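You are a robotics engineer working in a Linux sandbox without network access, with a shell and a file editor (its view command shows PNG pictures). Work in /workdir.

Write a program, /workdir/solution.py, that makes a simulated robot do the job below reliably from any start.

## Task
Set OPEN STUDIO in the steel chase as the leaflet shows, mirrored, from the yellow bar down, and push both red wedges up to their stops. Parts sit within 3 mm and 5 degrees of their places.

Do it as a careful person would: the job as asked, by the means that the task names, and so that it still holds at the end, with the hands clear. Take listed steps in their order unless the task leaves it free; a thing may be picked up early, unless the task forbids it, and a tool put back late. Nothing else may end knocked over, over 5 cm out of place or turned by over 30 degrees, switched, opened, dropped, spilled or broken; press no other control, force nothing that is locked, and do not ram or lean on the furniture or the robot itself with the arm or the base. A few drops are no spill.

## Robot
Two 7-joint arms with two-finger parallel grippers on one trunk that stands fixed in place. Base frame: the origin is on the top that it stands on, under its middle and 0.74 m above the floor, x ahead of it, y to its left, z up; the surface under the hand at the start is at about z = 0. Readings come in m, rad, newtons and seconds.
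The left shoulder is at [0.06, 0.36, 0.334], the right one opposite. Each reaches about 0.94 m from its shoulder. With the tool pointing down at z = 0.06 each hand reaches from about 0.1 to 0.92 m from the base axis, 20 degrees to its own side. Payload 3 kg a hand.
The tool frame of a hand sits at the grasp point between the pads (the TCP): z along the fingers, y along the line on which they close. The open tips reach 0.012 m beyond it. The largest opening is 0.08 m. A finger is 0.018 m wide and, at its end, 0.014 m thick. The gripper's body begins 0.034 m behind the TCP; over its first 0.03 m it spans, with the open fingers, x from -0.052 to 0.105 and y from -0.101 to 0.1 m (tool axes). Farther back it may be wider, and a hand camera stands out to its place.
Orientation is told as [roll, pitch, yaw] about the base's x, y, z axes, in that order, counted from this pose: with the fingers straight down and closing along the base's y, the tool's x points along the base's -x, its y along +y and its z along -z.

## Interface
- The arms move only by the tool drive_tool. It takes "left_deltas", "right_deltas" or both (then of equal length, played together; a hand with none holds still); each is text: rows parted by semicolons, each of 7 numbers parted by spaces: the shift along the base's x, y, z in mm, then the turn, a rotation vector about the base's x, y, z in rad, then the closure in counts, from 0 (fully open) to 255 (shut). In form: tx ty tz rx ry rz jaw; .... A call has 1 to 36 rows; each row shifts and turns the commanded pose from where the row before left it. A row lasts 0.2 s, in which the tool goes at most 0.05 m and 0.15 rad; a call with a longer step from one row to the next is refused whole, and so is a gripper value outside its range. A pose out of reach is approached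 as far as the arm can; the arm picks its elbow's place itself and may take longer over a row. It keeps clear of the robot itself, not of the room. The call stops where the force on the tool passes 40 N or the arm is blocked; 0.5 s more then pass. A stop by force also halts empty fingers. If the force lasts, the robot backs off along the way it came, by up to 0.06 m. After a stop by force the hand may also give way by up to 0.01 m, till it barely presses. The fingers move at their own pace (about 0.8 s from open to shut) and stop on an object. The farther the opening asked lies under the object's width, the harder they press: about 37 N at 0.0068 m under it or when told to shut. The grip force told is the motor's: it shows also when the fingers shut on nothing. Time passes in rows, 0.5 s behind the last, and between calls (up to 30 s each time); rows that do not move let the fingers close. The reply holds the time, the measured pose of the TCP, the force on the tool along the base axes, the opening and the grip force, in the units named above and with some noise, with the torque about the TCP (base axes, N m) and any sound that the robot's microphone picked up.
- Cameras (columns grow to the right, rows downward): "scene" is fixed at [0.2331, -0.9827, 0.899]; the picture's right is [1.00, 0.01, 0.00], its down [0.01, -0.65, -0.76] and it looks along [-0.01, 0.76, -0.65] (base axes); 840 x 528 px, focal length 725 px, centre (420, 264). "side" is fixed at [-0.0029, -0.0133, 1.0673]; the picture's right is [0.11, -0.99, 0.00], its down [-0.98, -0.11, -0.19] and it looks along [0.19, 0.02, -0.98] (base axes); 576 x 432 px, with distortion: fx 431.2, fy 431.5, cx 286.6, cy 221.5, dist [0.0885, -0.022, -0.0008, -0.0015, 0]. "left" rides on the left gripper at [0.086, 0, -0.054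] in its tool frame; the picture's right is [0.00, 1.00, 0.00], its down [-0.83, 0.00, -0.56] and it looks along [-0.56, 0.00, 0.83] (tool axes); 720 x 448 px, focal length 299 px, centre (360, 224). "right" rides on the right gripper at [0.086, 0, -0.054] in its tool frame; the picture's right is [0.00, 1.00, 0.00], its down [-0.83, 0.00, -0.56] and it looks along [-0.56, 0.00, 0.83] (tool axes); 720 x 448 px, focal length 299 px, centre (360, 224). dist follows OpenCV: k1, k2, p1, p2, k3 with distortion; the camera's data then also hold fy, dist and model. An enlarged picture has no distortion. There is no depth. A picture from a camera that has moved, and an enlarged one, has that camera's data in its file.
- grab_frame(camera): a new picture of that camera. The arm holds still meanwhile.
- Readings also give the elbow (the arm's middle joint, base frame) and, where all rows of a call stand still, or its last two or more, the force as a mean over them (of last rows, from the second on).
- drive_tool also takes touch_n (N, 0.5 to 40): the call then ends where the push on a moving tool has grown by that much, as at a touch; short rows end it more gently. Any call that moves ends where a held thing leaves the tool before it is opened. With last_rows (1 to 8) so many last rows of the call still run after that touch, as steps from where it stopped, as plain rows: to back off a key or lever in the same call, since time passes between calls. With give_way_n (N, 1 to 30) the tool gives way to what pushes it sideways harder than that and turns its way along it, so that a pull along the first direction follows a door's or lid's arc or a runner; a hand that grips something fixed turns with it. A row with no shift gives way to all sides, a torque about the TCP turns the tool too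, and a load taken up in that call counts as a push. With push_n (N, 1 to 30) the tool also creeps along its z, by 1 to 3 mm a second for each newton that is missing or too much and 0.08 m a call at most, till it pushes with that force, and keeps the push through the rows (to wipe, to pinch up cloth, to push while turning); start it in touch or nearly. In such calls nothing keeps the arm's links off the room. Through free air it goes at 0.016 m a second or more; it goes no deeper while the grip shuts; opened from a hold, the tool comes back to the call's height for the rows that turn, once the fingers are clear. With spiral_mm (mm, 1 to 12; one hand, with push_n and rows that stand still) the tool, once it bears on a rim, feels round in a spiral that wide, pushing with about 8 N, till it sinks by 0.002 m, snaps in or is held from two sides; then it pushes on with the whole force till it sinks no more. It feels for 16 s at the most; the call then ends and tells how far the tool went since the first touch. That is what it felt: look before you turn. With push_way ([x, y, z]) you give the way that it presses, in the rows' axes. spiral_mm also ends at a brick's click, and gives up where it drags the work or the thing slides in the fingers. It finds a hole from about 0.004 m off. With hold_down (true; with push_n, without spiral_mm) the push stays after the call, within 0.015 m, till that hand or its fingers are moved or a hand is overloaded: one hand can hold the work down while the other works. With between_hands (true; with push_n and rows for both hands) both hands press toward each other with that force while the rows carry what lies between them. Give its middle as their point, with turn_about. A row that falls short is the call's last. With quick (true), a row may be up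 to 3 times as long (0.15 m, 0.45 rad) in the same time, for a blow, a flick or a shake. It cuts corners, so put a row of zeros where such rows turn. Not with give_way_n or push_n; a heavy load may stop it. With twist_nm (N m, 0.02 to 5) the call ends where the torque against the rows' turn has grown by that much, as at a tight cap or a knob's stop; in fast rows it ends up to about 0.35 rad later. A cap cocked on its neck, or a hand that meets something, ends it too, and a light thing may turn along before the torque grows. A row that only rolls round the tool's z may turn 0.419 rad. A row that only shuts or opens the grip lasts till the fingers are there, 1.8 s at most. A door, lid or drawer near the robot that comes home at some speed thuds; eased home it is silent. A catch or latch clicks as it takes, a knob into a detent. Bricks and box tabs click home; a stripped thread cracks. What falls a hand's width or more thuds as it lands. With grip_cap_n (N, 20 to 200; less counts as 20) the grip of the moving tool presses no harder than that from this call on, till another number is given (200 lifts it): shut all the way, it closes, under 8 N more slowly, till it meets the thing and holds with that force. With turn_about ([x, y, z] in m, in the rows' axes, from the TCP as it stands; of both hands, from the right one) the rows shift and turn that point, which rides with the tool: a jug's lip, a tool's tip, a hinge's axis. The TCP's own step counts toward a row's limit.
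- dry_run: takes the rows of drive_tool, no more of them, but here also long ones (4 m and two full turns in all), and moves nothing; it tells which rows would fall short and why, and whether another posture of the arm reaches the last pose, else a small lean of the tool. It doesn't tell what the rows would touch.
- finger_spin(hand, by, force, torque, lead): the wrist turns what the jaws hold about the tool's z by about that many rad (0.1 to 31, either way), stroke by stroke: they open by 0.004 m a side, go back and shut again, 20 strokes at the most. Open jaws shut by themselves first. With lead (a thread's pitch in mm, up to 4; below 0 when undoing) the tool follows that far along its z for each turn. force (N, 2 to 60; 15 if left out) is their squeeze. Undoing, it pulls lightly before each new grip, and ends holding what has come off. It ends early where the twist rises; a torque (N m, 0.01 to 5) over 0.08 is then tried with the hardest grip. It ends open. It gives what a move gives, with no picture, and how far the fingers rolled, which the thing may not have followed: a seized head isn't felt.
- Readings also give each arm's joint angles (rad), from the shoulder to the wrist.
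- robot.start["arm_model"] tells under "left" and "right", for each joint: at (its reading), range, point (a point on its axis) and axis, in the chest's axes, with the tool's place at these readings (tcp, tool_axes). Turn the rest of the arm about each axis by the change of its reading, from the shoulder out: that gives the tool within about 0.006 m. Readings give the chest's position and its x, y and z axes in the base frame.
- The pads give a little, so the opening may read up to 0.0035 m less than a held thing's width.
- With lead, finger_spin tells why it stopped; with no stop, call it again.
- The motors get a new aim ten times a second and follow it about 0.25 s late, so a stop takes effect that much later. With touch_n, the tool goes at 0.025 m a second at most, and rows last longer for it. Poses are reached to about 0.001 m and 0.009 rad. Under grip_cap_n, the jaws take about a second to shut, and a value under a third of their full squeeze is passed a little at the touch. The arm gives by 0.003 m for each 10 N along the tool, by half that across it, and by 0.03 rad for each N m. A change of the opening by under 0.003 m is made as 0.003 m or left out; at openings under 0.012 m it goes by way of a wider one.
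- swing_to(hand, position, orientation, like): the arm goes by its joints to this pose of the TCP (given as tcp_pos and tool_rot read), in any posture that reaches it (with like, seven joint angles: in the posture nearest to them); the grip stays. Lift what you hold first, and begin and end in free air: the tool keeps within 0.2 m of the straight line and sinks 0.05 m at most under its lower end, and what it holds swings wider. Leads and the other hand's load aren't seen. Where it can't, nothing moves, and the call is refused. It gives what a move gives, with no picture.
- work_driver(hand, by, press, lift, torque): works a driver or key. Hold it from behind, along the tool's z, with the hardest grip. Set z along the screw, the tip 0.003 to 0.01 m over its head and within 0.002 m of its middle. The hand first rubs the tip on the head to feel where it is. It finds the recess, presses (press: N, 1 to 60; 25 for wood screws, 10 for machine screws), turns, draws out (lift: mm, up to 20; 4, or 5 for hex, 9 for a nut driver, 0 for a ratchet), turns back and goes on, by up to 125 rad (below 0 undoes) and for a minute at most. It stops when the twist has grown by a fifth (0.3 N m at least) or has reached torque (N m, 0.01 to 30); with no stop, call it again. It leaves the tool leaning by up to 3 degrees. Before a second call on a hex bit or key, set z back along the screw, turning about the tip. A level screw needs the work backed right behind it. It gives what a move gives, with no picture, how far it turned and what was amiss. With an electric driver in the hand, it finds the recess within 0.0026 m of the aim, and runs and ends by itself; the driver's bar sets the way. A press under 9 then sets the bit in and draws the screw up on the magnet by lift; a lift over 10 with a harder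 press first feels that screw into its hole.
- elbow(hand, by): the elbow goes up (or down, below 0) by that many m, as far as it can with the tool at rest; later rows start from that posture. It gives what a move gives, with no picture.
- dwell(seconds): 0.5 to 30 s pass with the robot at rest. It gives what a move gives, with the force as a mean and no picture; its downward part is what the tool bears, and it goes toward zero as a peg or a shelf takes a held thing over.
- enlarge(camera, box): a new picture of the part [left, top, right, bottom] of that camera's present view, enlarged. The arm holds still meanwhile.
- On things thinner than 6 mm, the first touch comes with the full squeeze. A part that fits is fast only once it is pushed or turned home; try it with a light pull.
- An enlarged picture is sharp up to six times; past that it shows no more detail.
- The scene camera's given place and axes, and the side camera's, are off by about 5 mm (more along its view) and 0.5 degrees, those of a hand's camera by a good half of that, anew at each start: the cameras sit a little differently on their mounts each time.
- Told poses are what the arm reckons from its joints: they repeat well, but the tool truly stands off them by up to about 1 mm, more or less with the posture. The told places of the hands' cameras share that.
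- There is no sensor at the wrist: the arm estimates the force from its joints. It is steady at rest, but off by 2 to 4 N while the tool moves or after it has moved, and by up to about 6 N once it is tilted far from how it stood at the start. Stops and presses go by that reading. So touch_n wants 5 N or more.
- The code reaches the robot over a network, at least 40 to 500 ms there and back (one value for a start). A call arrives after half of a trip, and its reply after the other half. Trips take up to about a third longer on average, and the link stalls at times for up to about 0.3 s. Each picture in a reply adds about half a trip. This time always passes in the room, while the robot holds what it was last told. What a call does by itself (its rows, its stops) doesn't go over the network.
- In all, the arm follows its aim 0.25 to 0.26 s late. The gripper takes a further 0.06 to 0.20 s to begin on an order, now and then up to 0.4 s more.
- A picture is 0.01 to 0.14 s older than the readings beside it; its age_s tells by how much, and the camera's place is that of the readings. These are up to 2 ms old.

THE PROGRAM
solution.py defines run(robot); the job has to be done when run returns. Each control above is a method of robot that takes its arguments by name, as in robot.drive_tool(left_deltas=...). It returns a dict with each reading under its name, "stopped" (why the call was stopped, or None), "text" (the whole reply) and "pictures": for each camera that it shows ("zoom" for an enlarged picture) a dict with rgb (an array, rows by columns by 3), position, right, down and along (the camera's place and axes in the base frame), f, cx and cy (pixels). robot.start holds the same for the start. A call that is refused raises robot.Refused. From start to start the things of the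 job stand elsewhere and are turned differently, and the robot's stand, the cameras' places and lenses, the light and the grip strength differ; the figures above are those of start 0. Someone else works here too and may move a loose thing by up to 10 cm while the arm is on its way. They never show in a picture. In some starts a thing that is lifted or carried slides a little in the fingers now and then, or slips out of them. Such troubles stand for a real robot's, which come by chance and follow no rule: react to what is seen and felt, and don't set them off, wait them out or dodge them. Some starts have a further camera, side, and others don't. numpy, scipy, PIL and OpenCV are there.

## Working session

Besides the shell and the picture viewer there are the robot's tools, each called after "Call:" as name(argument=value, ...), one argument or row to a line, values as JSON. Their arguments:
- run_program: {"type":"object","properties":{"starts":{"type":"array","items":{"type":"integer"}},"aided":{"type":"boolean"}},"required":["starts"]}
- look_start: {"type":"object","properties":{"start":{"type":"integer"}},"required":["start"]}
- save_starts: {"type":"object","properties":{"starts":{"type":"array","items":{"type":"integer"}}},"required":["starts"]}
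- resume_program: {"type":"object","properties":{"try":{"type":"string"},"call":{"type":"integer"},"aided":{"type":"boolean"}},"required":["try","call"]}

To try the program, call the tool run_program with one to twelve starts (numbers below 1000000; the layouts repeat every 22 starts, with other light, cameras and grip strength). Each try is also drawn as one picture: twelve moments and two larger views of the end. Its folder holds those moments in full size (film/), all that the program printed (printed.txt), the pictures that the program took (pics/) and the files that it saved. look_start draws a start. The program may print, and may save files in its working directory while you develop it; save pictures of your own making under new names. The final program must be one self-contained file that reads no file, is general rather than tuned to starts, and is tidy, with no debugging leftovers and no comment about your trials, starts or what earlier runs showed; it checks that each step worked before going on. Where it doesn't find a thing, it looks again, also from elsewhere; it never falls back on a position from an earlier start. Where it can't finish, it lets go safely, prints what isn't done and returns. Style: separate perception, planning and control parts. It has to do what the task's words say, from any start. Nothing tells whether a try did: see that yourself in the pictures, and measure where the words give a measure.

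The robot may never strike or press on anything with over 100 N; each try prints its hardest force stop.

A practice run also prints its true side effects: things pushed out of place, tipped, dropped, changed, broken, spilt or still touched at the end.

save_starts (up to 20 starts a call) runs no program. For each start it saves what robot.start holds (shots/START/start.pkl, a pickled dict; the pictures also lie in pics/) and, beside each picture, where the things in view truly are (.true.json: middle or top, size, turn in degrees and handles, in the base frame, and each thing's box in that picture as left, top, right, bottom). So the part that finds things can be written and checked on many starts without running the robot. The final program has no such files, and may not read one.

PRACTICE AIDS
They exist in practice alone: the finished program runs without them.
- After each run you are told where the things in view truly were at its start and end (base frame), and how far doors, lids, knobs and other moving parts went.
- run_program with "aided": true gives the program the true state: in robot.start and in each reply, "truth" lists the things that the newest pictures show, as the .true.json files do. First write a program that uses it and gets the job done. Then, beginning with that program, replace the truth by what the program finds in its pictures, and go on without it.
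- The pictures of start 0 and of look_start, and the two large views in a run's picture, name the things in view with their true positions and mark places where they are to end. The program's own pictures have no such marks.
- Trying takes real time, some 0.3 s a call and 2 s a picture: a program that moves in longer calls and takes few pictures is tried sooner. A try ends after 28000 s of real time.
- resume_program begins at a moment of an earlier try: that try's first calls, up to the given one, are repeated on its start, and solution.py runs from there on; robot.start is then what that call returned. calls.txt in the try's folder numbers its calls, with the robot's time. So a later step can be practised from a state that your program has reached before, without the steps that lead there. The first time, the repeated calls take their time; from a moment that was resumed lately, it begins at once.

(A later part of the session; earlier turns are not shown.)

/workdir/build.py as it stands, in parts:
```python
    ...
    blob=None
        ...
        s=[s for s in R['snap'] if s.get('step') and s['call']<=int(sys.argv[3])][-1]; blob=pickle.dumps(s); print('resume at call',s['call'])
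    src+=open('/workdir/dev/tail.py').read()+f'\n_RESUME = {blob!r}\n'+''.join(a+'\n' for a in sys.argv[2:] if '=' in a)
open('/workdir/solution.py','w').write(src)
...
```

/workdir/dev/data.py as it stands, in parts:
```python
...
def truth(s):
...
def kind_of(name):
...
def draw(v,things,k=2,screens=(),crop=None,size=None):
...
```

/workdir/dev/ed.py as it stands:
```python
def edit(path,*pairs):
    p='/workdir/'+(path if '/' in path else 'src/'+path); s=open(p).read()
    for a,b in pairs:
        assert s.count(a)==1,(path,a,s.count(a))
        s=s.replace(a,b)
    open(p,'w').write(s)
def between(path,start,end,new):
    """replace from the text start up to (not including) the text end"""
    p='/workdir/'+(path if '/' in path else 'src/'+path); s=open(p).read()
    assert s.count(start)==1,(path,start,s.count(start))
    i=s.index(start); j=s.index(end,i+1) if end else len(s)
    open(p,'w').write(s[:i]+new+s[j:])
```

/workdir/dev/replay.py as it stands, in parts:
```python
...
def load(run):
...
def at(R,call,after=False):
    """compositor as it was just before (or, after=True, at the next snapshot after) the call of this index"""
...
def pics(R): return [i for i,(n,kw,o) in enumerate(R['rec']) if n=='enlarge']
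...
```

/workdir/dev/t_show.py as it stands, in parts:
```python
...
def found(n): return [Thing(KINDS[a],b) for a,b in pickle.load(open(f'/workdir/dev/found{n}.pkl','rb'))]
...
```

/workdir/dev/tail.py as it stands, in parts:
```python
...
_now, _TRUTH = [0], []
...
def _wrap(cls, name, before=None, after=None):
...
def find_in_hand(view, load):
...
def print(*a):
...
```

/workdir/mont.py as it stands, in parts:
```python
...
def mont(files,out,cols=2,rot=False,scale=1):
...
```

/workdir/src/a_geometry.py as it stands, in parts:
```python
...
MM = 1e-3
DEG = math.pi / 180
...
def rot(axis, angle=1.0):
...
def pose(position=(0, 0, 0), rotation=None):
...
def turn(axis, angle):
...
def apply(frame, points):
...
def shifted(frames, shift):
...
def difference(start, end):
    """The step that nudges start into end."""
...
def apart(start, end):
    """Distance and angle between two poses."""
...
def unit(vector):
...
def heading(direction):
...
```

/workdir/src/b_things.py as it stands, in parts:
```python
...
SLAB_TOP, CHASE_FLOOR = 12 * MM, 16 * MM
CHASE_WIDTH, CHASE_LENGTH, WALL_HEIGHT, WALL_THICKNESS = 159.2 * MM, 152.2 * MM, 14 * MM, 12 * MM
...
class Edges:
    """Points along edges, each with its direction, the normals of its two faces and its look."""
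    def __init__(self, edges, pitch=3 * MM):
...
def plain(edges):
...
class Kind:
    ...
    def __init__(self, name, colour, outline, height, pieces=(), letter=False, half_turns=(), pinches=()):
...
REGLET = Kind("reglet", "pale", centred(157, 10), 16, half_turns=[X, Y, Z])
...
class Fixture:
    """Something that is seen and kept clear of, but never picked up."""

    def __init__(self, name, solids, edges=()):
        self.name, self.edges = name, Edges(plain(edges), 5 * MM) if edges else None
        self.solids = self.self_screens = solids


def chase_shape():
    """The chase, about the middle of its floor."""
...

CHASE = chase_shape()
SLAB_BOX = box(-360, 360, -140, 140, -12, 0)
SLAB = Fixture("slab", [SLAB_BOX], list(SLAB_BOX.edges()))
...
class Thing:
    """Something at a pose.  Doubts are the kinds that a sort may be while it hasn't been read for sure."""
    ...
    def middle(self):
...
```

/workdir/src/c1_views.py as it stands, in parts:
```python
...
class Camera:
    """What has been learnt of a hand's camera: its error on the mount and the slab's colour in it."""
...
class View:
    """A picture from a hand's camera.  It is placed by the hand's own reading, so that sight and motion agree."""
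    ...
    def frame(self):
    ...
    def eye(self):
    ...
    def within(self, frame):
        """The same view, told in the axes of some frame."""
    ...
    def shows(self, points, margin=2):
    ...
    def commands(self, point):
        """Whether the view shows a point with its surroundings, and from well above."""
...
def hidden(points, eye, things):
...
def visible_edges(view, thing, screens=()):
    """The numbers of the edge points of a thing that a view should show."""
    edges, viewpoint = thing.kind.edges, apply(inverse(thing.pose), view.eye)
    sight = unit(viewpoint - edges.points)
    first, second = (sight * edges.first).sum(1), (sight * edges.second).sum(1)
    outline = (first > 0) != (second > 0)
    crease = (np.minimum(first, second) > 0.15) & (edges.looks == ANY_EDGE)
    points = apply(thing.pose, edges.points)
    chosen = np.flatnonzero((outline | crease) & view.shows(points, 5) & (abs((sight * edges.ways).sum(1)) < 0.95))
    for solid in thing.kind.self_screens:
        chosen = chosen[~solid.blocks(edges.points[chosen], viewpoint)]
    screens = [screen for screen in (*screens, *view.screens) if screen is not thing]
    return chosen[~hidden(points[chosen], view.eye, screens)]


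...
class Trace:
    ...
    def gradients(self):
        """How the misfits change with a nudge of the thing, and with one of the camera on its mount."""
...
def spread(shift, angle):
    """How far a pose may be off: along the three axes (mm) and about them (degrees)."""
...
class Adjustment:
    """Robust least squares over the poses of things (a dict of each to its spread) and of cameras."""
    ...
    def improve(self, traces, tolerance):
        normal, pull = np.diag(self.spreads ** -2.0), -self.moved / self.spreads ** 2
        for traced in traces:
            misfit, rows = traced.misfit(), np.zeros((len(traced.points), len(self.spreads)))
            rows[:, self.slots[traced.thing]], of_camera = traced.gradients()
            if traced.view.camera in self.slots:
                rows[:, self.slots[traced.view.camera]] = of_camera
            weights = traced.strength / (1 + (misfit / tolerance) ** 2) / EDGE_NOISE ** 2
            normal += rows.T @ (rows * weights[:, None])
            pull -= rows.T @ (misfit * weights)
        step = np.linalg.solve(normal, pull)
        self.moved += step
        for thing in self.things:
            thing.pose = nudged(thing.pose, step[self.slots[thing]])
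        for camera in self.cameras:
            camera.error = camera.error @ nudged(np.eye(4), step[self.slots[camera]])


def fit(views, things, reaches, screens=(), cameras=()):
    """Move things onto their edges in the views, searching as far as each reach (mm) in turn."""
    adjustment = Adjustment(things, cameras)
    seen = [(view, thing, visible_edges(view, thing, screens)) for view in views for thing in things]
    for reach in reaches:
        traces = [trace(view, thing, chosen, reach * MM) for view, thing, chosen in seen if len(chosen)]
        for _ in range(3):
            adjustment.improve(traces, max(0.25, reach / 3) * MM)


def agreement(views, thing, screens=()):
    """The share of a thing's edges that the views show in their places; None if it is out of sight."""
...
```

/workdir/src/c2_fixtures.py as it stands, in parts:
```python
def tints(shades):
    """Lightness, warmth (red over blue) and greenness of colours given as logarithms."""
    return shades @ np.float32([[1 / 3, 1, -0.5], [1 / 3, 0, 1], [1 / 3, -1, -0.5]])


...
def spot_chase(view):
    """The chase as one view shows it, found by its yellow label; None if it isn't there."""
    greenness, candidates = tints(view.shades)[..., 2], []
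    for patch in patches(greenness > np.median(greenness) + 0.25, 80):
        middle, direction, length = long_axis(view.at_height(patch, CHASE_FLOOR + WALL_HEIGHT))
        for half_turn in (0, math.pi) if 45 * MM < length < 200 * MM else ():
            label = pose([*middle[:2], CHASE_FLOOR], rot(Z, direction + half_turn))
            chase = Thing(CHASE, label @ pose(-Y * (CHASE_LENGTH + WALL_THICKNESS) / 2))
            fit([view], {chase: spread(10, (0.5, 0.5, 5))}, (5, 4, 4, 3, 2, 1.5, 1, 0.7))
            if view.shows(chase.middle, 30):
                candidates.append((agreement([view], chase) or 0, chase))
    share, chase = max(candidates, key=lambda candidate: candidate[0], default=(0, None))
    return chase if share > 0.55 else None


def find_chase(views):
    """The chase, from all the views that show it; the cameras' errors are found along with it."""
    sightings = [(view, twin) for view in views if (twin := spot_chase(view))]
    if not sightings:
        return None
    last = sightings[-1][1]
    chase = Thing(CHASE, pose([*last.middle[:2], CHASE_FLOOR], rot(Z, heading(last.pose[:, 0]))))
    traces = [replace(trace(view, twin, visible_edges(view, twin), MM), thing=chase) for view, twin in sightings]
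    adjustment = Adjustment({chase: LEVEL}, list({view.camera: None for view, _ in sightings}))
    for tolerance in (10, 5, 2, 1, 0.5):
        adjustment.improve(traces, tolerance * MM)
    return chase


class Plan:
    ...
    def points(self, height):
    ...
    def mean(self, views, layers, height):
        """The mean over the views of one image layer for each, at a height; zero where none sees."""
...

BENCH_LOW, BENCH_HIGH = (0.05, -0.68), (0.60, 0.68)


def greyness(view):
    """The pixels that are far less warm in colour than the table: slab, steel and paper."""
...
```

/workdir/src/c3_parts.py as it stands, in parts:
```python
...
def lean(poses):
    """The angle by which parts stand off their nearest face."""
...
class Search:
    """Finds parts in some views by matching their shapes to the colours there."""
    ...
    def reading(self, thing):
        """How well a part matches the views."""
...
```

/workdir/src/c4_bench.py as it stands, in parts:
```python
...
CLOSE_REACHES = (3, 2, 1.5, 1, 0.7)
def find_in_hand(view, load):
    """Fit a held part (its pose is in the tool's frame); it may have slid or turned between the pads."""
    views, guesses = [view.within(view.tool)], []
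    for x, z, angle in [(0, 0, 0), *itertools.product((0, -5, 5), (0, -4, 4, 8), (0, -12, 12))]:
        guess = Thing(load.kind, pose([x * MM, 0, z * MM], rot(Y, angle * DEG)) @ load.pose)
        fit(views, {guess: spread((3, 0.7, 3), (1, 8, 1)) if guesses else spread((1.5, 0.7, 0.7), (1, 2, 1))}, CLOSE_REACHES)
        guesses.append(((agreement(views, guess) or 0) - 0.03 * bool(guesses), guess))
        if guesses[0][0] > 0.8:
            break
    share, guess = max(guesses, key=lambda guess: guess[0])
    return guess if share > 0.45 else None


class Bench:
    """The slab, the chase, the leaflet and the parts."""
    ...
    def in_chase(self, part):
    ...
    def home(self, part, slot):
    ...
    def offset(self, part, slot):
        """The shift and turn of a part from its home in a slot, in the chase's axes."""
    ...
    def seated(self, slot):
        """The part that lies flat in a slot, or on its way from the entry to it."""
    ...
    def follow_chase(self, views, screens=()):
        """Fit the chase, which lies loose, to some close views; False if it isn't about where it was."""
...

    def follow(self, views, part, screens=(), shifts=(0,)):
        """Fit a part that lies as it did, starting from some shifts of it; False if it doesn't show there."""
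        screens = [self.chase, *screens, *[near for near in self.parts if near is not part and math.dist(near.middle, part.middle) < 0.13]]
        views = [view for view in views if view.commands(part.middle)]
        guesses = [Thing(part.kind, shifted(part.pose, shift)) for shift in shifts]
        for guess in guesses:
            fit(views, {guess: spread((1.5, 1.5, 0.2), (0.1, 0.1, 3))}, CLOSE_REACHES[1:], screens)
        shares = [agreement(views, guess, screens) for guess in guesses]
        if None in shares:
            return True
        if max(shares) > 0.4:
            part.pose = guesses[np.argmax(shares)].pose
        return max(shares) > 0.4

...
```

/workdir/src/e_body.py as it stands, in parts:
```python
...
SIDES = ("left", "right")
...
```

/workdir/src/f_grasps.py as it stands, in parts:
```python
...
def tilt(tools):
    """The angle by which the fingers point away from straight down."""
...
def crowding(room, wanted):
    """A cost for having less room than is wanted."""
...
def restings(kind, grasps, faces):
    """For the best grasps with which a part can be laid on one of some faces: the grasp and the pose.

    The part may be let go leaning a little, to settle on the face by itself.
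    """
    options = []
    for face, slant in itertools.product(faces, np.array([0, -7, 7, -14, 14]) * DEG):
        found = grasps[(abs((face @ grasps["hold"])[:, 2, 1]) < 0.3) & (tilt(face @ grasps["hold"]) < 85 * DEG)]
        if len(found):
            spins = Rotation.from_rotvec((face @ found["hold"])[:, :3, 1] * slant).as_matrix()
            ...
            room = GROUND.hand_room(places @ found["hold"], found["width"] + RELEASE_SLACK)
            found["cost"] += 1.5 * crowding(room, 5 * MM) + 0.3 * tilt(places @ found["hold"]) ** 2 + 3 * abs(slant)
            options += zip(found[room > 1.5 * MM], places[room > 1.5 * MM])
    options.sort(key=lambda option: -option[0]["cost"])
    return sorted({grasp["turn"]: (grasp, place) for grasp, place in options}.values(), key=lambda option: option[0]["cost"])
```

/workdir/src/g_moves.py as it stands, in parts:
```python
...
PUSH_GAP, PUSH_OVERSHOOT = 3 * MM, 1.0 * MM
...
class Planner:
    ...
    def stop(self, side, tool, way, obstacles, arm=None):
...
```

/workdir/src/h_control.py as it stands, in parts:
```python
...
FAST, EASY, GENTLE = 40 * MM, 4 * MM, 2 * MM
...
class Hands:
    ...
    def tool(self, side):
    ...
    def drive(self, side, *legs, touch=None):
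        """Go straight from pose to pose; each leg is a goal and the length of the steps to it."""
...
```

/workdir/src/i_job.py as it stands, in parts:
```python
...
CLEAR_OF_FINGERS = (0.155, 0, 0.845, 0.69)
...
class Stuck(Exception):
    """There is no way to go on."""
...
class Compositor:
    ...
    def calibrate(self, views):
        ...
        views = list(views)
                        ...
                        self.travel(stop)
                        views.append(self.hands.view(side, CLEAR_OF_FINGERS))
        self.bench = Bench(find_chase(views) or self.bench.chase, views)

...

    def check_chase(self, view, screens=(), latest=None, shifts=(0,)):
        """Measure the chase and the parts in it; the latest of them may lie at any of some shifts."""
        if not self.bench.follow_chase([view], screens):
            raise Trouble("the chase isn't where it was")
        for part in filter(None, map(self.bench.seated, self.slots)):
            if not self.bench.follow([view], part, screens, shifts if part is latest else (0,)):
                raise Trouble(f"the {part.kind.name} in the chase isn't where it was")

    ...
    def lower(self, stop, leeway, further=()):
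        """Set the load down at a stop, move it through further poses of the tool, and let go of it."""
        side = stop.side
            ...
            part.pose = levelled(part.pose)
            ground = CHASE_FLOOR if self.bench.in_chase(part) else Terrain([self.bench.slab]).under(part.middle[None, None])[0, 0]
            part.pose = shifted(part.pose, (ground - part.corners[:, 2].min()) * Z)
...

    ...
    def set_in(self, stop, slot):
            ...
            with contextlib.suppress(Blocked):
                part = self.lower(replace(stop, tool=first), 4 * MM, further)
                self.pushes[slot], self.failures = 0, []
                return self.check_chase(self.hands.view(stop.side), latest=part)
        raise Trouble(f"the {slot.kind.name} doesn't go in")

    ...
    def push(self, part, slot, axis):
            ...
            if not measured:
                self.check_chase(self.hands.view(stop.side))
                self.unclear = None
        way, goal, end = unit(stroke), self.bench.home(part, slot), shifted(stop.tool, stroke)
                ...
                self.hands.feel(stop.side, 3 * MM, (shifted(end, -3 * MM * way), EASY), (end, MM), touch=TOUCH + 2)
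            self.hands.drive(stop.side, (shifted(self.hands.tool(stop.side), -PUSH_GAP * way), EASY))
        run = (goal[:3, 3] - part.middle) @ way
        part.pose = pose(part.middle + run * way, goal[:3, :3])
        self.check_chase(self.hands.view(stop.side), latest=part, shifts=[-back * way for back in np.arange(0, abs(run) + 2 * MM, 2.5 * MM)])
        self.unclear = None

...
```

```bash
cd /workdir && python3 - <<'E'
import sys; sys.path.insert(0,'dev')
from ed import *
edit('b_things.py',
('''    def __init__(self, name, solids, edges=()):
        self.name, self.edges = name, Edges(plain(edges), 5 * MM) if edges else None
''','''    def __init__(self, name, solids, edges=(), pitch=5 * MM):
        self.name, self.edges = name, Edges(plain(edges), pitch) if edges else None
'''),
('''CHASE = chase_shape()
''','''def pads_shape():
    """The edges of the wide open pads that a hand's camera sees, in the tool's frame."""
    edges = [((-8.75, 41, -6.6), (-8.75, 46.5, -6.6)), ((8.75, 49.15, -4.6), (8.75, 49.15, 10)),
             ((-7.75, 48.14, -6.6), (7.75, 48.14, -6.6))]
    return Fixture("pads", [], [(*((np.array(edge) * (1, sign, 1) + PAD_SHIFT) * MM), Z, Z) for edge in edges for sign in (1, -1)], 0.05 * MM)


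PAD_SHIFT = np.zeros(3)
CHASE, PADS = chase_shape(), pads_shape()
'''))
edit('c1_views.py',
('''            rows[:, self.slots[traced.thing]], of_camera = traced.gradients()
            if traced.view.camera in self.slots:
                rows[:, self.slots[traced.view.camera]] = of_camera
''','''            for unknown, gradient in zip((traced.thing, traced.view.camera), traced.gradients()):
                if unknown in self.slots:
                    rows[:, self.slots[unknown]] = gradient
'''),
('''    """Move things onto their edges in the views, searching as far as each reach (mm) in turn."""
    adjustment = Adjustment(things, cameras)
    seen = [(view, thing, visible_edges(view, thing, screens)) for view in views for thing in things]
''','''    """Move things onto their edges in the views, searching as far as each reach (mm) in turn.

    Cameras that are to be adjusted too must also see their own hands' pads where these are.
    """
    adjustment = Adjustment(things, cameras)
    seen = [(view, thing, visible_edges(view, thing, screens)) for view in views for thing in things]
    seen += [(view, Thing(PADS, view.tool), np.flatnonzero(view.shows(apply(view.tool, PADS.edges.points), 12)))
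             for view in views if view.camera in cameras]
'''))
E
cat dev/mod.py; sed -n 1,40p dev/data.py
cat > dev/t_calib.py <<'E'
import sys; sys.path.insert(0,'/workdir/dev')
from replay import *
import mod
def recal(R,pads):
    c=at(R,0); P=pics(R)[:12]
    c.hands.cameras={s:Camera() for s in SIDES}
    V=[view(R,i,c) for i in P]
    b=Bench(find_chase(V[:8]),V[:8])
    if pads:
        st=R['start']; V+=[View(st['pictures'][s],c.hands.cameras[s],np.array(st[s+'_tcp_pos']),st[s+'_grip_width']) for s in SIDES]*2
    b=Bench(find_chase(V),V)
    return {s:c.hands.cameras[s].error for s in SIDES}
def one(run):
    R=load(run); out=[]
    for pads in (0,1):
        E=recal(R,pads); rows=[]
        for i in pics(R):
            c=at(R,i)
            if not c.load or not R['rec'][i][2].get('truth'): continue
            for s in SIDES: c.hands.cameras[s].error=E[s]
            v=view(R,i,c); T=R['rec'][i][2]['truth']; T=T['things'] if isinstance(T,dict) else T
            if v.side!=c.load.side: continue
            p0=v.tool@c.load.part.pose; t=min(T,key=lambda t:math.dist(t['centre'],p0[:3,3]))
            g=find_in_hand(v,c.load.part)
            if g is None: continue
            p1=v.tool@g.pose; Rt=v.tool[:3,:3]
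            rows.append((v.side,g.kind.name,(p0[:3,3]-t['centre'])@Rt*1000,(p1[:3,3]-t['centre'])@Rt*1000,agreement([v.within(v.tool)],g)))
        out.append(rows)
    return out
if __name__=='__main__':
    import multiprocessing as mp
    with mp.Pool(2) as p: A=p.map(one,sys.argv[1:])
    pickle.dump(A,open('/tmp/calib.pkl','wb'))
    for run,out in zip(sys.argv[1:],A):
        for s in SIDES:
            for rows in out:
                r=np.array([x[3] for x in rows if x[0]==s])
                if len(r): print(run[4:],s[0],len(r),np.median(r,0).round(1),f'{np.mean([x[4] for x in rows if x[0]==s]):.2f}',end=' | ')
            print()
E
time OMP_NUM_THREADS=1 python3 dev/t_calib.py 016_start22 016_start24 016_start25 016_start27
```

```text
import glob,os,sys,types
ROOT='/workdir'
def source(upto='z'):
    return '\n'.join(open(f).read() for f in sorted(glob.glob(ROOT+'/src/*.py')) if os.path.basename(f)[0]<=upto)
for f in sorted(glob.glob(ROOT+'/src/*.py')):
    exec(compile(open(f).read(),f,'exec'),globals())
import sys,pickle,glob,json,time; sys.path.insert(0,'/workdir/dev'); sys.path.insert(0,'/workdir')
from mod import *
from mont import mont
np.set_printoptions(precision=2,suppress=True,linewidth=200)
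def truth(s):
    th={}
    for f in glob.glob(f'/workdir/shots/{s}/pics/*.true.json'):
        for t in json.load(open(f))['things']: th[(t['name'],tuple(t['centre']))]=t
    return list(th.values())
def kind_of(name):
    return SORTS[name[7].upper()] if name.startswith('letter') else {'spa':SPACER,'reg':REGLET,'quo':WEDGE,'ste':STICK}[name[:3]]
def load_survey(n):
    L=pickle.load(open(f'/workdir/runs/0{"09" if n<11 else "10"}_start{n}/log.pkl','rb'))
    cams={'left':Camera(),'right':Camera()}; out={'survey':[],'chase':[]}
    for l in L:
        if l['tag'] in out:
            v=View(l['pic'],cams[l['hand']],np.array(l['tool'])[:3,3] if np.ndim(l['tool'])==2 else np.array(l['tool'][0]),0.08); v.rgb=l['pic']['rgb']; v.hand=l['hand']; out[l['tag']].append(v)
    return cams,out['survey'],out['chase']
def rgb_of(v): return np.clip(np.exp(v.shades)-12,0,255).astype(np.uint8)
def draw(v,things,k=2,screens=(),crop=None,size=None):
    im=cv2.resize(getattr(v,'rgb',rgb_of(v))[...,::-1],None,fx=k,fy=k,interpolation=cv2.INTER_CUBIC)
    for t in things:
        ch=visible_edges(v,t,[o for o in screens if o is not t])
        for p,l in zip(v.project(apply(t.pose,t.kind.edges.points[ch])),t.kind.edges.looks[ch]):
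            cv2.circle(im,tuple(int(round((q+.5)*k-.5)) for q in p),1,(255,255,0) if l else (0,255,0),-1)
    if crop is not None:
        c=(v.project(crop)+.5)*k; r=size*v.focal/np.linalg.norm(crop-v.eye)*k
        M=np.array([[130/r,0,130-c[0]*130/r],[0,130/r,130-c[1]*130/r]]); im=cv2.warpAffine(im,M,(260,260),flags=cv2.INTER_AREA)
    return im
def calibrated(n):
    cams,S,C=load_survey(n); R=pickle.load(open('/workdir/dev/cal.pkl','rb'))[n]
    for k in cams: cams[k].error=R['err'][k]
    return cams,S,C,Thing(CHASE,R['chase']),Thing(SLAB,R['slab'])
start22 l 5 [-0.2  0.2 -1.4] 0.81 | 
start22 r 44 [ 0.8 -0.5 -1.7] 0.83 | 
start24 l 5 [-0.6 -0.6 -0.8] 0.82 | start24 l 5 [-0.7 -0.4 -0.6] 0.83 | 
start24 r 45 [-0.5 -0.  -0.6] 0.81 | start24 r 45 [-0.7  0.1 -1.2] 0.82 | 
start25 l 14 [-0.1 -0.1 -0.5] 0.79 | start25 l 14 [-0.9 -0.  -0.7] 0.79 | 
start25 r 2 [ 0.2  0.2 -0.3] 0.78 | start25 r 2 [-1.  -0.2 -0.4] 0.79 | 
start27 l 7 [-1.   0.2 -0.2] 0.87 | start27 l 7 [-1.1 -0.2 -0. ] 0.88 | 
start27 r 10 [ 0.4 -0.1 -0.5] 0.84 | start27 r 10 [-0.9 -0.2 -0.5] 0.84 | 
real	0m37.388s
user	1m7.873s
sys	0m1.106s
```

```bash
cd /workdir && cat > /tmp/a.py <<'E'
import sys; sys.path.insert(0,'/workdir/dev')
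from t_calib import *
R=load('016_start22')
print({k:v for k,v in R['start']['pictures']['right'].items() if k!='rgb'})
for pads in (0,1):
    E=recal(R,pads); print({s:(difference(np.eye(4),e)*1000).round(1) for s,e in E.items()})
E
OMP_NUM_THREADS=1 python3 /tmp/a.py
```

```text
{'position': array([ 0.45, -0.27,  0.3 ]), 'right': array([-0.,  1., -0.]), 'down': array([0.83, 0.  , 0.56]), 'along': array([ 0.56, -0.  , -0.83]), 'f': 298.9, 'cx': 360.0, 'cy': 224.0, 'age_s': 0.041}
{'left': array([ 2.6,  1.2, -2.3,  3.1,  3.2, -7. ]), 'right': array([ 0.7,  3.4,  1.1, -1.8,  6.1, -1.2])}
{'left': array([ -32.1,  -24.3,  -81.7,   82. , -134.3,  -99.1]), 'right': array([  38.9,   62.8,  -59.4, -135.6,  104.3,  -16.6])}
```

```bash
cd /workdir && cat > /tmp/a.py <<'E'
import sys; sys.path.insert(0,'/workdir/dev')
from t_calib import *
R=load('016_start22')
c=at(R,0); P=pics(R)[:12]
c.hands.cameras={s:Camera() for s in SIDES}
V=[view(R,i,c) for i in P]
st=R['start']; V+=[View(st['pictures'][s],c.hands.cameras[s],np.array(st[s+'_tcp_pos']),st[s+'_grip_width']) for s in SIDES]
ims=[]
for v in V:
    t=spot_chase(v)
    if t: print(v.extent,round(v.focal),(t.middle*1000).round(1),round(heading(t.pose[:,0])/DEG,1),round(agreement([v],t),2)); ims.append(draw(v,[t],1))
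mont([cv2.resize(i,(720,448)) for i in ims[-2:]],'/workdir/pics/a.png',2)
E
OMP_NUM_THREADS=1 python3 /tmp/a.py
```

```text
[720 448] 433 [290.   58.3  14.5] -90.0 0.81
[720 448] 433 [293.7  56.6  12.7] -90.6 0.83
[720 448] 433 [291.2  57.6  13.4] -90.0 0.79
[720 448] 433 [294.7  56.5  14.1] -90.4 0.76
[720 448] 433 [292.6  56.6  17.6] -90.2 0.83
[720 448] 433 [295.8  57.1  13.1] -90.4 0.81
[720 448] 433 [292.5  59.4  14.3] -90.5 0.81
[720 448] 433 [298.6  59.7  13.8] -90.3 0.84
[720 448] 433 [297.3  56.3  15.4] -90.1 0.85
[720 448] 433 [292.1  63.9  16.4] -90.1 0.86
[720 448] 299 [783.5 299.6  10.2] -87.6 0.63
```

```bash
cd /workdir && python3 - <<'E'
import sys; sys.path.insert(0,'dev')
from ed import *
edit('c2_fixtures.py',
('''    """The chase as one view shows it, found by its yellow label; None if it isn't there."""''','''    """The chase as one view shows it, found by its yellow label; None if it isn't there.

    Its picture on the leaflet seems to lie beyond the bench.
    """'''),
('''            if view.shows(chase.middle, 30):''','''            if view.shows(chase.middle, 30) and chase.middle[0] < BENCH_HIGH[0] - CHASE_LENGTH / 2:'''),
('''    last = sightings[-1][1]
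    chase = Thing(CHASE, pose([*last.middle[:2], CHASE_FLOOR], rot(Z, heading(last.pose[:, 0]))))
''','''    twins = [twin for _, twin in sightings]
    typical = min(twins, key=lambda twin: sum(math.dist(twin.middle, rival.middle) for rival in twins))
    sightings = [(view, twin) for view, twin in sightings if np.less(apart(twin.pose, typical.pose), (0.04, 10 * DEG)).all()]
    chase = Thing(CHASE, pose([*typical.middle[:2], CHASE_FLOOR], rot(Z, heading(typical.pose[:, 0]))))
'''),
('''BENCH_LOW, BENCH_HIGH = (0.05, -0.68), (0.60, 0.68)


''',''),
('''def tints(shades):''','''BENCH_LOW, BENCH_HIGH = (0.05, -0.68), (0.60, 0.68)


def tints(shades):'''))
edit('b_things.py',('PAD_SHIFT = np.zeros(3)','PAD_SHIFT = np.array([0.85,0.1,0.4])'))
E
time OMP_NUM_THREADS=1 python3 dev/t_calib.py 016_start22 016_start24 016_start25 016_start27
```

```text
start22 l 5 [-0.2  0.2 -1.4] 0.82 | start22 l 5 [-0.7  0.1 -0.1] 0.84 | 
start22 r 44 [ 1.2 -0.3 -1.8] 0.84 | start22 r 44 [-0.   0.  -0.4] 0.83 | 
start24 l 5 [-0.6 -0.6 -0.8] 0.83 | start24 l 5 [-0.5 -0.3 -0.5] 0.82 | 
start24 r 45 [-0.5 -0.  -0.7] 0.81 | start24 r 45 [-0.4  0.1 -0.5] 0.81 | 
start25 l 14 [-0.1 -0.1 -0.5] 0.79 | start25 l 14 [ 0.   0.  -0.4] 0.79 | 
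start25 r 2 [ 0.1  0.2 -0.3] 0.78 | start25 r 2 [ 0.1 -0.1 -0.1] 0.78 | 
start27 l 7 [-0.9  0.1 -0.2] 0.88 | start27 l 7 [-0.4 -0.1  0.2] 0.88 | 
start27 r 10 [ 0.6 -0.1 -0.6] 0.85 | start27 r 10 [-0.1 -0.1 -0.2] 0.85 | 
real	0m32.999s
user	1m0.373s
sys	0m1.305s
```

```bash
cd /workdir && python3 - <<'E'
import sys; sys.path.insert(0,'dev')
from ed import *
between('b_things.py','    edges = [((-8.75, 41','CHASE, PADS =','''    edges = [((-7.75, 41, -6), (-7.75, 46.5, -6)), ((9.75, 49.15, -4), (9.75, 49.15, 10.5)), ((-6.75, 48.15, -6), (8.75, 48.15, -6))]
    return Fixture("pads", [], [(*(np.array(edge) * (1, sign, 1) * MM), Z, Z) for edge in edges for sign in (1, -1)], 0.05 * MM)


''')
edit('i_job.py',('''                        views.append(self.hands.view(side, CLEAR_OF_FINGERS))
''','''                        views.append(self.hands.view(side))
'''))
E
grep -n -A1 "push reg" runs/016_start2[24]/trace.txt | head -24
```

```text
runs/016_start22/trace.txt:60:   417 c230   push reg y [-0.7 -20.9] -0.0
runs/016_start22/trace.txt-61-   430 c240      -> [-0.7 -12.0] 0.1 chase [296.0 60.2 16.9]
runs/016_start22/trace.txt:62:   430 c240   push reg y [-0.7 -12.0] 0.1
runs/016_start22/trace.txt-63-   442 c249      -> [-0.7 -12.0] 0.0 chase [295.9 60.0 16.7]
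runs/016_start22/trace.txt:64:   442 c249   push reg y [-0.7 -12.0] 0.0
runs/016_start22/trace.txt-65-   454 c258      -> [-0.7 -11.9] 0.0 chase [296.1 59.9 16.9]
runs/016_start22/trace.txt:66:   454 c258   push reg y [-0.7 -11.9] 0.0
runs/016_start22/trace.txt-67-   466 c267      -> [-0.7 -9.9] -0.1 chase [296.0 59.8 16.4]
--
runs/016_start24/trace.txt:54:   387 c231   push reg y [0.8 -20.9] -0.0
runs/016_start24/trace.txt-55-   406 c242      -> [0.8 -10.0] 0.0 chase [295.6 159.7 15.7]
runs/016_start24/trace.txt:56:   406 c242   push reg y [0.8 -10.0] 0.0
runs/016_start24/trace.txt-57-   418 c251      -> [0.8 -10.0] 0.0 chase [295.7 159.7 15.3]
runs/016_start24/trace.txt:58:   418 c251   push reg y [0.8 -10.0] 0.0
runs/016_start24/trace.txt-59-   429 c260      -> [0.8 -10.0] 0.0 chase [295.8 159.7 16.0]
runs/016_start24/trace.txt:60:   429 c260   push reg y [0.8 -10.0] 0.0
runs/016_start24/trace.txt-61-   440 c269      -> [0.8 -10.0] 0.0 chase [295.6 159.7 15.6]
```

```bash
cd /workdir && cat > /tmp/a.py <<'E'
import sys; sys.path.insert(0,'/workdir/dev')
from replay import *
ims=[]
for run,call in (('016_start22',240),('016_start24',242)):
    R=load(run); i=max(p for p in pics(R) if p<=call); c=at(R,i,True); v=view(R,i,c); b=c.bench
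    slot=c.slots[6]; part=next(p for p in b.parts if p.kind is REGLET); way=b.chase.pose[:3,1]
    S=Search([v],b,[REGLET],part)
    for back in (0,2.5,5,7.5,10,12.5,15,21):
        g=Thing(REGLET,shifted(b.home(part,slot),-back*MM*way)); scr=[b.chase]+[p for p in b.parts if p is not part and b.in_chase(p)]
        fit([v],{g:spread((1.5,1.5,0.2),(0.1,0.1,3))},CLOSE_REACHES[1:],scr)
        r=S.reading(g); print(back,(b.offset(g,slot)[:2]*1000).round(1),f'e{r.edges:.2f} f{r.fill:.2f} area {r.area*1e6:.0f} merit {r.merit:.2f}')
    ims.append(draw(v,[Thing(REGLET,b.home(part,slot))],1,screens=scr))
mont(ims,'/workdir/pics/a.png',2)
E
OMP_NUM_THREADS=1 python3 /tmp/a.py
```

```text
0 [-0.3 -0.1] e0.95 f0.49 area -14 merit 0.95
2.5 [-0.3 -0.2] e0.95 f0.48 area -29 merit 0.95
5 [-0.3 -4.4] e0.28 f0.06 area 751 merit 2.93
7.5 [ 0.1 -6.9] e0.13 f-0.21 area 702 merit 2.75
10 [  0.7 -10. ] e0.52 f-0.86 area -718 merit 0.52
12.5 [  0.7 -12.1] e0.55 f-1.00 area -1203 merit 0.55
15 [  0.7 -13.6] e0.25 f-1.00 area -1157 merit 0.25
21 [  0.7 -21.4] e0.18 f-1.00 area -1064 merit 0.18
0 [0.  0.4] e0.67 f0.49 area -1 merit 0.67
2.5 [-0.  -0.2] e0.73 f0.45 area -95 merit 0.73
5 [ 0.  -4.2] e0.48 f0.03 area 679 merit 3.09
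7.5 [-0.  -6.7] e0.39 f-0.26 area 696 merit 3.01
10 [  0. -10.] e0.60 f-0.77 area -402 merit 0.60
12.5 [  0. -12.] e0.52 f-1.00 area -1215 merit 0.52
15 [  0.  -14.4] e0.26 f-1.00 area -1163 merit 0.26
21 [ -0. -21.] e0.30 f-1.00 area -1104 merit 0.30
```

View /workdir/pics/a.png

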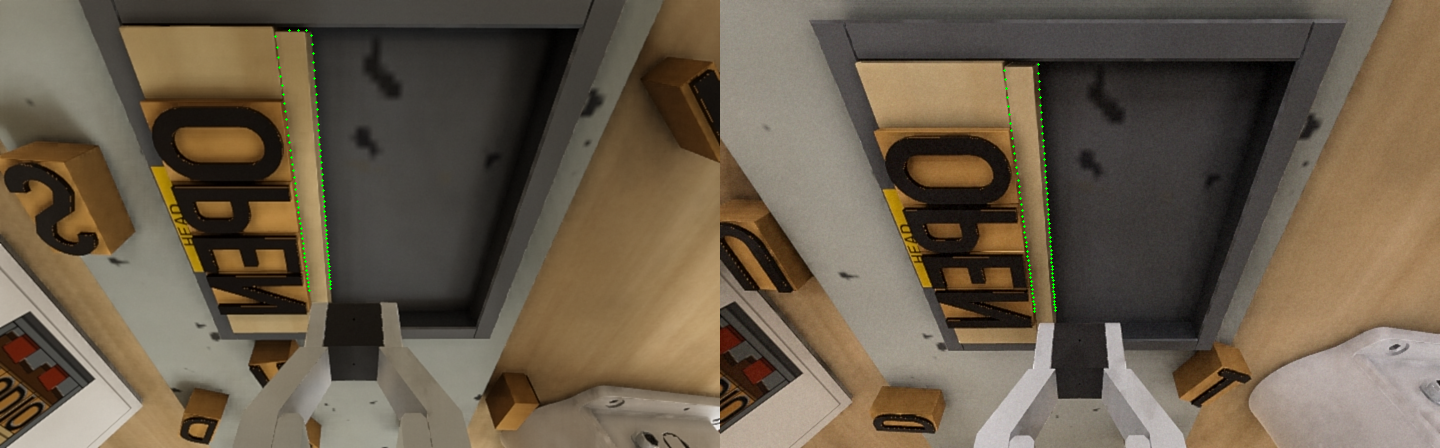

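```bash
cd /workdir && cat > /tmp/a.py <<'E'
import sys; sys.path.insert(0,'/workdir/dev')
from replay import *
ims=[]
for run,call in (('016_start22',239),('016_start24',241)):
    R=load(run); i=max(p for p in pics(R) if p<=call); c=at(R,i); v=view(R,i,c); b=c.bench
    slot=c.slots[6]; part=next(p for p in b.parts if p.kind is REGLET); way=b.chase.pose[:3,1]
    print(i,b.offset(part,slot)*1000); b.follow_chase([v]); print(b.offset(part,slot)*1000,v.commands(part.middle))
    for back in (0,2.5,5,10,12.5,21):
        g=Thing(REGLET,shifted(part.pose,-back*MM*way)); scr=[b.chase]+[p for p in b.parts if p is not part and b.in_chase(p)]
        fit([v],{g:spread((1.5,1.5,0.2),(0.1,0.1,3))},CLOSE_REACHES[1:],scr)
        print(back,(b.offset(g,slot)[:3]*1000).round(1),agreement([v],g,scr))
    ims.append(draw(v,[part],1,screens=scr))
mont(ims,'/workdir/pics/a.png',2)
E
OMP_NUM_THREADS=1 python3 /tmp/a.py
```

```text
239 [-0.67 -0.   -0.57  0.    0.   -0.  ]
[-0.67 -0.   -0.57  0.    0.   -0.  ] True
0 [-0.7 -0.1 -0.6] 0.939493647120069
2.5 [-0.7 -0.2 -0.6] 0.9495948923785574
5 [-0.6 -3.9 -0.6] 0.2610662796032573
10 [-0.7 -9.9 -0.6] 0.9695956210194501
12.5 [ -0.7 -12.   -0.6] 0.9982745765268867
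21 [ -0.7 -21.3  -0.6] 0.14829673502365814
241 [ 0.78 -0.   -0.33 -0.    0.   -0.  ]
[ 0.78 -0.   -0.33 -0.    0.   -0.  ] True
0 [ 0.8 -0.  -0.3] 0.8657017801892861
2.5 [ 0.8 -0.4 -0.3] 0.8251918584774164
5 [ 0.8 -3.8 -0.3] 0.41824320076842386
10 [  0.8 -10.   -0.3] 0.9933975874526715
12.5 [  0.8 -10.9  -0.3] 0.7590364648818287
21 [  0.8 -21.2  -0.3] 0.33068589781096985
```

```bash
cd /workdir && python3 - <<'E'
import sys; sys.path.insert(0,'dev')
from ed import *
edit('c1_views.py',('''    return chosen[~hidden(points[chosen], view.eye, screens)]''','''    return chosen[~hidden(points[chosen] + 2.5 * MM * unit(view.eye - points[chosen]), view.eye, screens)]'''))
edit('c4_bench.py',
('''    def follow(self, views, part, screens=(), shifts=(0,)):
        """Fit a part that lies as it did, starting from some shifts of it; False if it doesn't show there."""''',
'''    def follow(self, views, part, screens=(), elsewhere=()):
        """Fit a part that lies as it did, or at one of some other poses; False if it doesn't show there."""'''),
('''        guesses = [Thing(part.kind, shifted(part.pose, shift)) for shift in shifts]
''','''        guesses = [Thing(part.kind, frame) for frame in (part.pose, *[far for far in elsewhere if apart(far, part.pose)[0] > 2.5 * MM])]
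'''))
edit('i_job.py',
('''    def check_chase(self, view, screens=(), latest=None, shifts=(0,)):
        """Measure the chase and the parts in it; the latest of them may lie at any of some shifts."""''',
'''    def check_chase(self, view, screens=(), pushed=None, before=None):
        """Measure the chase and the parts in it; one that was just pushed may still lie where it did before."""'''),
('''        for part in filter(None, map(self.bench.seated, self.slots)):
            if not self.bench.follow([view], part, screens, shifts if part is latest else (0,)):
''','''        for slot, part in zip(self.slots, self.seated()):
            if part and not self.bench.follow([view], part, screens, [self.bench.home(part, slot), *[before] * (part is pushed)]):
'''),
('''                part = self.lower(replace(stop, tool=first), 4 * MM, further)
''','''                self.lower(replace(stop, tool=first), 4 * MM, further)
'''),
('''self.check_chase(self.hands.view(stop.side), latest=part)
''','''self.check_chase(self.hands.view(stop.side))
'''),
('''            ground = CHASE_FLOOR if self.bench''','''            ground = self.bench.chase.middle[2] if self.bench'''),
('''            self.hands.drive(stop.side, (shifted(self.hands.tool(stop.side), -PUSH_GAP * way), EASY))
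        run = (goal[:3, 3] - part.middle) @ way
        part.pose = pose(part.middle + run * way, goal[:3, :3])
        self.check_chase(self.hands.view(stop.side), latest=part, shifts=[-back * way for back in np.arange(0, abs(run) + 2 * MM, 2.5 * MM)])
''','''            short = max(0, (end - self.hands.tool(stop.side))[:3, 3] @ way - PUSH_OVERSHOOT)
            self.hands.drive(stop.side, (shifted(self.hands.tool(stop.side), -PUSH_GAP * way), EASY))
        before, part.pose = part.pose, pose(part.middle + max(0, (goal[:3, 3] - part.middle) @ way - short) * way, goal[:3, :3])
        self.check_chase(self.hands.view(stop.side), pushed=part, before=before)
'''))
E
cat > dev/t_slide.py <<'E'
import sys; sys.path.insert(0,'/workdir/dev')
from t_calib import *
def one(run):
    R=load(run); E=recal(R,1) if run<'017' else None; out=[]
    for i in pics(R):
        c=at(R,i)
        if not c.load or not R['rec'][i][2].get('truth'): continue
        for s in SIDES if E else (): c.hands.cameras[s].error=E[s]
        v=view(R,i,c); T=R['rec'][i][2]['truth']; T=T['things'] if isinstance(T,dict) else T
        if v.side!=c.load.side: continue
        L=c.load.part; p0=v.tool@L.pose; t=min(T,key=lambda t:math.dist(t['centre'],p0[:3,3])); Rt=v.tool[:3,:3]
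        views=[v.within(v.tool)]; g0=Thing(L.kind,L.pose); fit(views,{g0:spread((1.5,0.7,0.7),(1,2,1))},CLOSE_REACHES)
        g=find_in_hand(v,L) or g0
        e=lambda g:((v.tool@g.pose)[:3,3]-t['centre'])@Rt*1000; ti=lambda g:round(np.degrees(lean(v.tool@g.pose)))
        if np.linalg.norm(e(g))>1.5 or apart(g.pose,g0.pose)[0]>MM: out.append(f"{run[9:]} {i} {L.kind.name[:3]} prior{e(L).round(1)} still{e(g0).round(1)} {agreement(views,g0):.2f} t{ti(g0)} best{e(g).round(1)} {agreement(views,g):.2f} t{ti(g)} true t{t['tilt']}")
    return out
if __name__=='__main__':
    import multiprocessing as mp
    with mp.Pool(2) as p: print('\n'.join(sum(p.map(one,sys.argv[1:]),[])))
E
time OMP_NUM_THREADS=1 python3 dev/t_slide.py 016_start22 016_start24 016_start25 016_start27
```

```text
22 36 spa prior[-2.1 -0.4  0.2] still[-1.5 -0.2  0.3] 0.96 t0 best[-1.5 -0.2  0.3] 0.96 t0 true t0
22 90 P prior[ 1.2  0.1 -1.3] still[ 1.8  0.1 -0.8] 0.75 t0 best[ 1.8  0.1 -0.8] 0.75 t0 true t1
22 209 reg prior[ 3.8 -0.4 -6. ] still[ 3.7 -0.4 -5.9] 0.62 t7 best[-2.3 -0.4  1.5] 0.98 t11 true t15
24 57 O prior[-0.3 -0.3  1.4] still[ 0.1 -0.   0.3] 0.78 t0 best[ 1.2 -0.  -0.3] 0.82 t0 true t0
24 308 S prior[-1.1  0.6  0.8] still[-1.   0.7 -0.2] 0.77 t0 best[ 0.5  0.7 -1.1] 0.80 t0 true t0
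24 488 S prior[-0.7  0.8  0.7] still[-0.7  0.4 -0.1] 0.75 t0 best[ 0.7  0.6 -1. ] 0.78 t0 true t0
24 518 S prior[ 0.   0.1 -0.1] still[ 0.   0.5 -0.9] 0.76 t0 best[ 1.   0.5 -1.5] 0.79 t0 true t0
24 548 S prior[-0.2  0.6  0.3] still[-0.3  0.6 -0.6] 0.78 t0 best[ 1.2  0.7 -1.5] 0.82 t0 true t0
24 593 S prior[-0.3  0.2  1.4] still[-0.6  0.   0.3] 0.78 t0 best[ 1.  -0.  -0.7] 0.83 t0 true t0
24 698 S prior[-0.4 -0.   0.4] still[-0.5  0.1 -0.4] 0.75 t0 best[ 0.5  0.2 -1. ] 0.79 t0 true t0
24 728 S prior[-0.9  0.2  0.4] still[-0.8  0.4 -0.4] 0.77 t0 best[ 0.1  0.4 -0.9] 0.80 t0 true t0
24 803 S prior[-0.8  0.1  1. ] still[-0.9  0.5  0.2] 0.78 t0 best[ 0.3  0.5 -0.4] 0.82 t0 true t0
24 833 S prior[-0.9 -0.1  0.5] still[-0.8  0.2 -0.2] 0.79 t0 best[ 0.4  0.3 -0.9] 0.82 t1 true t0
25 355 U prior[-1.6 -0.8  1.4] still[-0.9 -0.8  0.6] 0.73 t0 best[ 0.3 -0.7 -0.2] 0.76 t0 true t0
25 414 I prior[-0.9 -0.8  1.1] still[-0.8 -0.4  0.6] 0.72 t1 best[ 2.9 -0.9 -1.9] 0.79 t2 true t0
27 204 spa prior[-0.5 -0.9  1.3] still[-1.  -0.7  1.1] 0.98 t0 best[-1.  -0.7  1.1] 0.98 t0 true t0
real	0m16.559s
user	0m30.601s
sys	0m0.938s
```

```bash
cd /workdir && python3 - <<'E'
import sys; sys.path.insert(0,'dev')
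from ed import *
edit('c4_bench.py',('0.03 * bool(guesses)','0.1 * bool(guesses)'),('if guesses[0][0] > 0.8:','if guesses[0][0] > 0.74:'))
edit('f_grasps.py',
('''    The part may be let go leaning a little, to settle on the face by itself.
''','''    The part may be let go leaning a little, or a hair above the ground, to settle on the face by itself.
'''),
('''            found["cost"] += 1.5 * crowding(room, 5 * MM) + 0.3 * tilt(places @ found["hold"]) ** 2 + 3 * abs(slant)
            options += zip(found[room > 1.5 * MM], places[room > 1.5 * MM])
''','''            lift = np.maximum(0, 2 * MM - room)
            found["cost"] += 1.5 * crowding(room, 5 * MM) + 0.3 * tilt(places @ found["hold"]) ** 2 + 3 * abs(slant) + 0.7 * lift / MM
            options += zip(found[lift < 5 * MM], shifted(places, lift[:, None] * Z)[lift < 5 * MM])
'''))
edit('dev/tail.py',('''_C = []
''','''_C, _LIMIT = [], 1700
def _limit(c):
    if _now[0] > _LIMIT: raise Stuck('dev time limit')
_wrap(Compositor, 'step', before=_limit)
'''))
E
cat dev/t_plan0.py; python3 - <<'E'
import sys; sys.path.insert(0,'/workdir/dev')
from data import *
for n in range(22):
    T=truth(n); print(n,' '.join(f"{kind_of(t['name']).name[:3]}:t{t['tilt']}" for t in T if t.get('tilt',0)>3 and (t['name'].startswith('letter') or t['name'][:3] in('spa','reg','quo','ste'))))
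E
```

```text
import sys; sys.path.insert(0,'/workdir/dev')
from data import *
KINDS={k.name:k for k in ALL_KINDS}
def world(n):
    F=pickle.load(open(f'/workdir/dev/found{n}.pkl','rb')); b=Bench.__new__(Bench)
    b.chase,b.slab,b.leaflets=Thing(CHASE,F['chase']),Thing(SLAB,F['slab']),[Thing(LEAFLET,l) for l in F['leaflets']]
    b.parts=[Thing(KINDS[k],p) for k,p in F['parts']]
    for t in truth(n):
        f=min(b.parts,key=lambda f:math.dist(f.middle,t['centre'])); k=kind_of(t['name'])
        if f.kind is not k: f.kind=k; f.pose=Terrain([b.slab]).lower(k,f.pose[None])[0]
    return b
def play(n,verbose=False):
    b=world(n); joints={s:PARKED.copy() for s in SIDES}; out=[]; slots=forme(); T0=time.time(); worst=0
    def go(stop,load=None,without=None,other_joints=PARKED):
        if other_joints is PARKED and abs(joints[other(stop.side)]-PARKED).max()>0.2:
            r=Arm(other(stop.side),joints[other(stop.side)],joints[stop.side]).route(PARKED,b.obstacles(),WIDE_OPEN,None)
            if r is None: out.append('NOPARK')
            joints[other(stop.side)]=PARKED.copy()
        r=Arm(stop.side,joints[stop.side],other_joints).route(stop.joints,b.obstacles(without),0.05 if load else WIDE_OPEN,load)
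        joints[stop.side]=stop.joints
        return '!NOROUTE' if r is None else '' if len(r)==1 else f'v{len(r)-1}'
    for slot in slots:
        detours=0
        for k in range(6):
            P=Planner(b,joints,[]); t0=time.time()
            cands=[p for p in b.parts if p.kind is slot.kind and not b.in_chase(p)]
            m=cheapest(P.fetching(p,slot,detours) for p in sorted(cands,key=lambda p:flips_needed(p.kind,p.pose))[:1])
            if not m: out.append(f'{slot.kind.name[:3]}:!NONE'); b.parts.remove(cands[0]) if cands else 0; b.parts.append(Thing(slot.kind,b.chase.pose@slot.home)); break
            dt=time.time()-t0; worst=max(worst,dt); load=Thing(m.part.kind,inverse(m.grasp['hold'])); detours+=bool(m.detour)
            r=go(m.pick)+go(m.put,load,m.part)
            tag=f"{slot.kind.name[:3]}:{'set' if m.slot else 'rel' if m.relay else 'det' if m.detour else 'lay'}{m.pick.side[0]}{m.cost:.1f}t{tilt(m.pick.tool)/DEG:.0f}/{tilt(m.put.tool)/DEG:.0f}{r}"
            if verbose: print(tag,f'{dt:.1f}s',(m.grasp['hold'][:3,3]*1000).round(1),m.grasp['width'],m.pick.joints,m.put.joints)
            if not m.slot or m.cost>3.5 or '!' in r: out.append(tag)
            m.part.pose=m.put.tool@load.pose
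            if m.relay:
                load=Thing(m.part.kind,inverse(m.relay.grasp['hold'])); out.append(go(m.relay.pick,other_joints=m.put.joints,without=m.part))
                b.parts.remove(m.part); st=Planner(b,joints,[]).laying_load(m.relay.pick.side,load,m.relay.grasp['width'],m.part.middle); b.parts.append(m.part)
                out.append(go(st,load,m.part)); m.part.pose=st.tool@load.pose
            if m.slot:
                if len(slot.path)>1: m.part.pose=aligned(slot.kind,b.chase.pose@slot.path[-1],m.part.pose)
                off=b.offset(m.part,slot); ax=np.argmin(off[:2])
                if off[ax]<-0.001:
                    t0=time.time(); p=Planner(b,joints,[]).push(m.part,slot,ax)
                    if not p: out.append(f'{slot.kind.name[:3]}:!NOPUSH')
                    else:
                        r=go(p[0]); l=inverse(m.part.pose)@p[0].tool
                        if verbose: print('   push',f'{time.time()-t0:.1f}s',p[0].side,round(p[0].cost,1),(l[:3,3]*1000).round(1),l[:3,1].round(0),r)
                        if '!' in r: out.append('push'+r)
                m.part.pose=b.chase.pose@slot.home
                break
            m.part.pose=Terrain([b.slab]).lower(m.part.kind,levelled(m.part.pose)[None])[0]
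    return f'{n} {time.time()-T0:.0f}s/{worst:.0f} '+' '.join(out)
if __name__=='__main__':
    ns=[int(a) for a in sys.argv[1:]] or range(22)
    if len(ns)==1: print(play(ns[0],True))
    else:
        import multiprocessing as mp
        with mp.Pool(2) as p:
            for r in p.imap(play,ns): print(r,flush=True)
0 P:t19 N:t17 T:t90 wed:t21
1 P:t23 T:t20 I:t90 foo:t180 wed:t20
2 S:t28 reg:t14 wed:t22
3 P:t90 N:t17 D:t19
4 T:t14 O:t25 reg:t5
5 P:t16 S:t21
6 S:t20 U:t19 wed:t29 wed:t90
7 P:t90 T:t24 I:t90
8 N:t90 wed:t21
9 O:t24 N:t15 spa:t90 S:t20 I:t90 foo:t19 wed:t26
10 spa:t24 P:t19 T:t90 wed:t23 wed:t26
11 P:t18 E:t18 U:t90 reg:t9 wed:t90
12 O:t23 E:t15
13 spa:t19 reg:t8
14 P:t16 N:t15 spa:t90 S:t21 reg:t7
15 P:t17 E:t17 I:t78 O:t15 reg:t7
16 P:t25 spa:t22 U:t90
17 spa:t17 P:t90 E:t24 U:t22 O:t23 reg:t8
18 P:t24 E:t13 N:t16 S:t90 T:t90 D:t20 reg:t90 wed:t37
19 N:t28 spa:t23 wed:t27
20 P:t15 E:t16 S:t21 D:t21 reg:t7 wed:t33
21 O:t90 E:t15 wed:t90
```

```bash
cd /workdir && python3 build.py dev; (OMP_NUM_THREADS=1 python3 dev/t_plan0.py > /tmp/plan0.txt 2>&1 &)
```

```text
2466 lines
```

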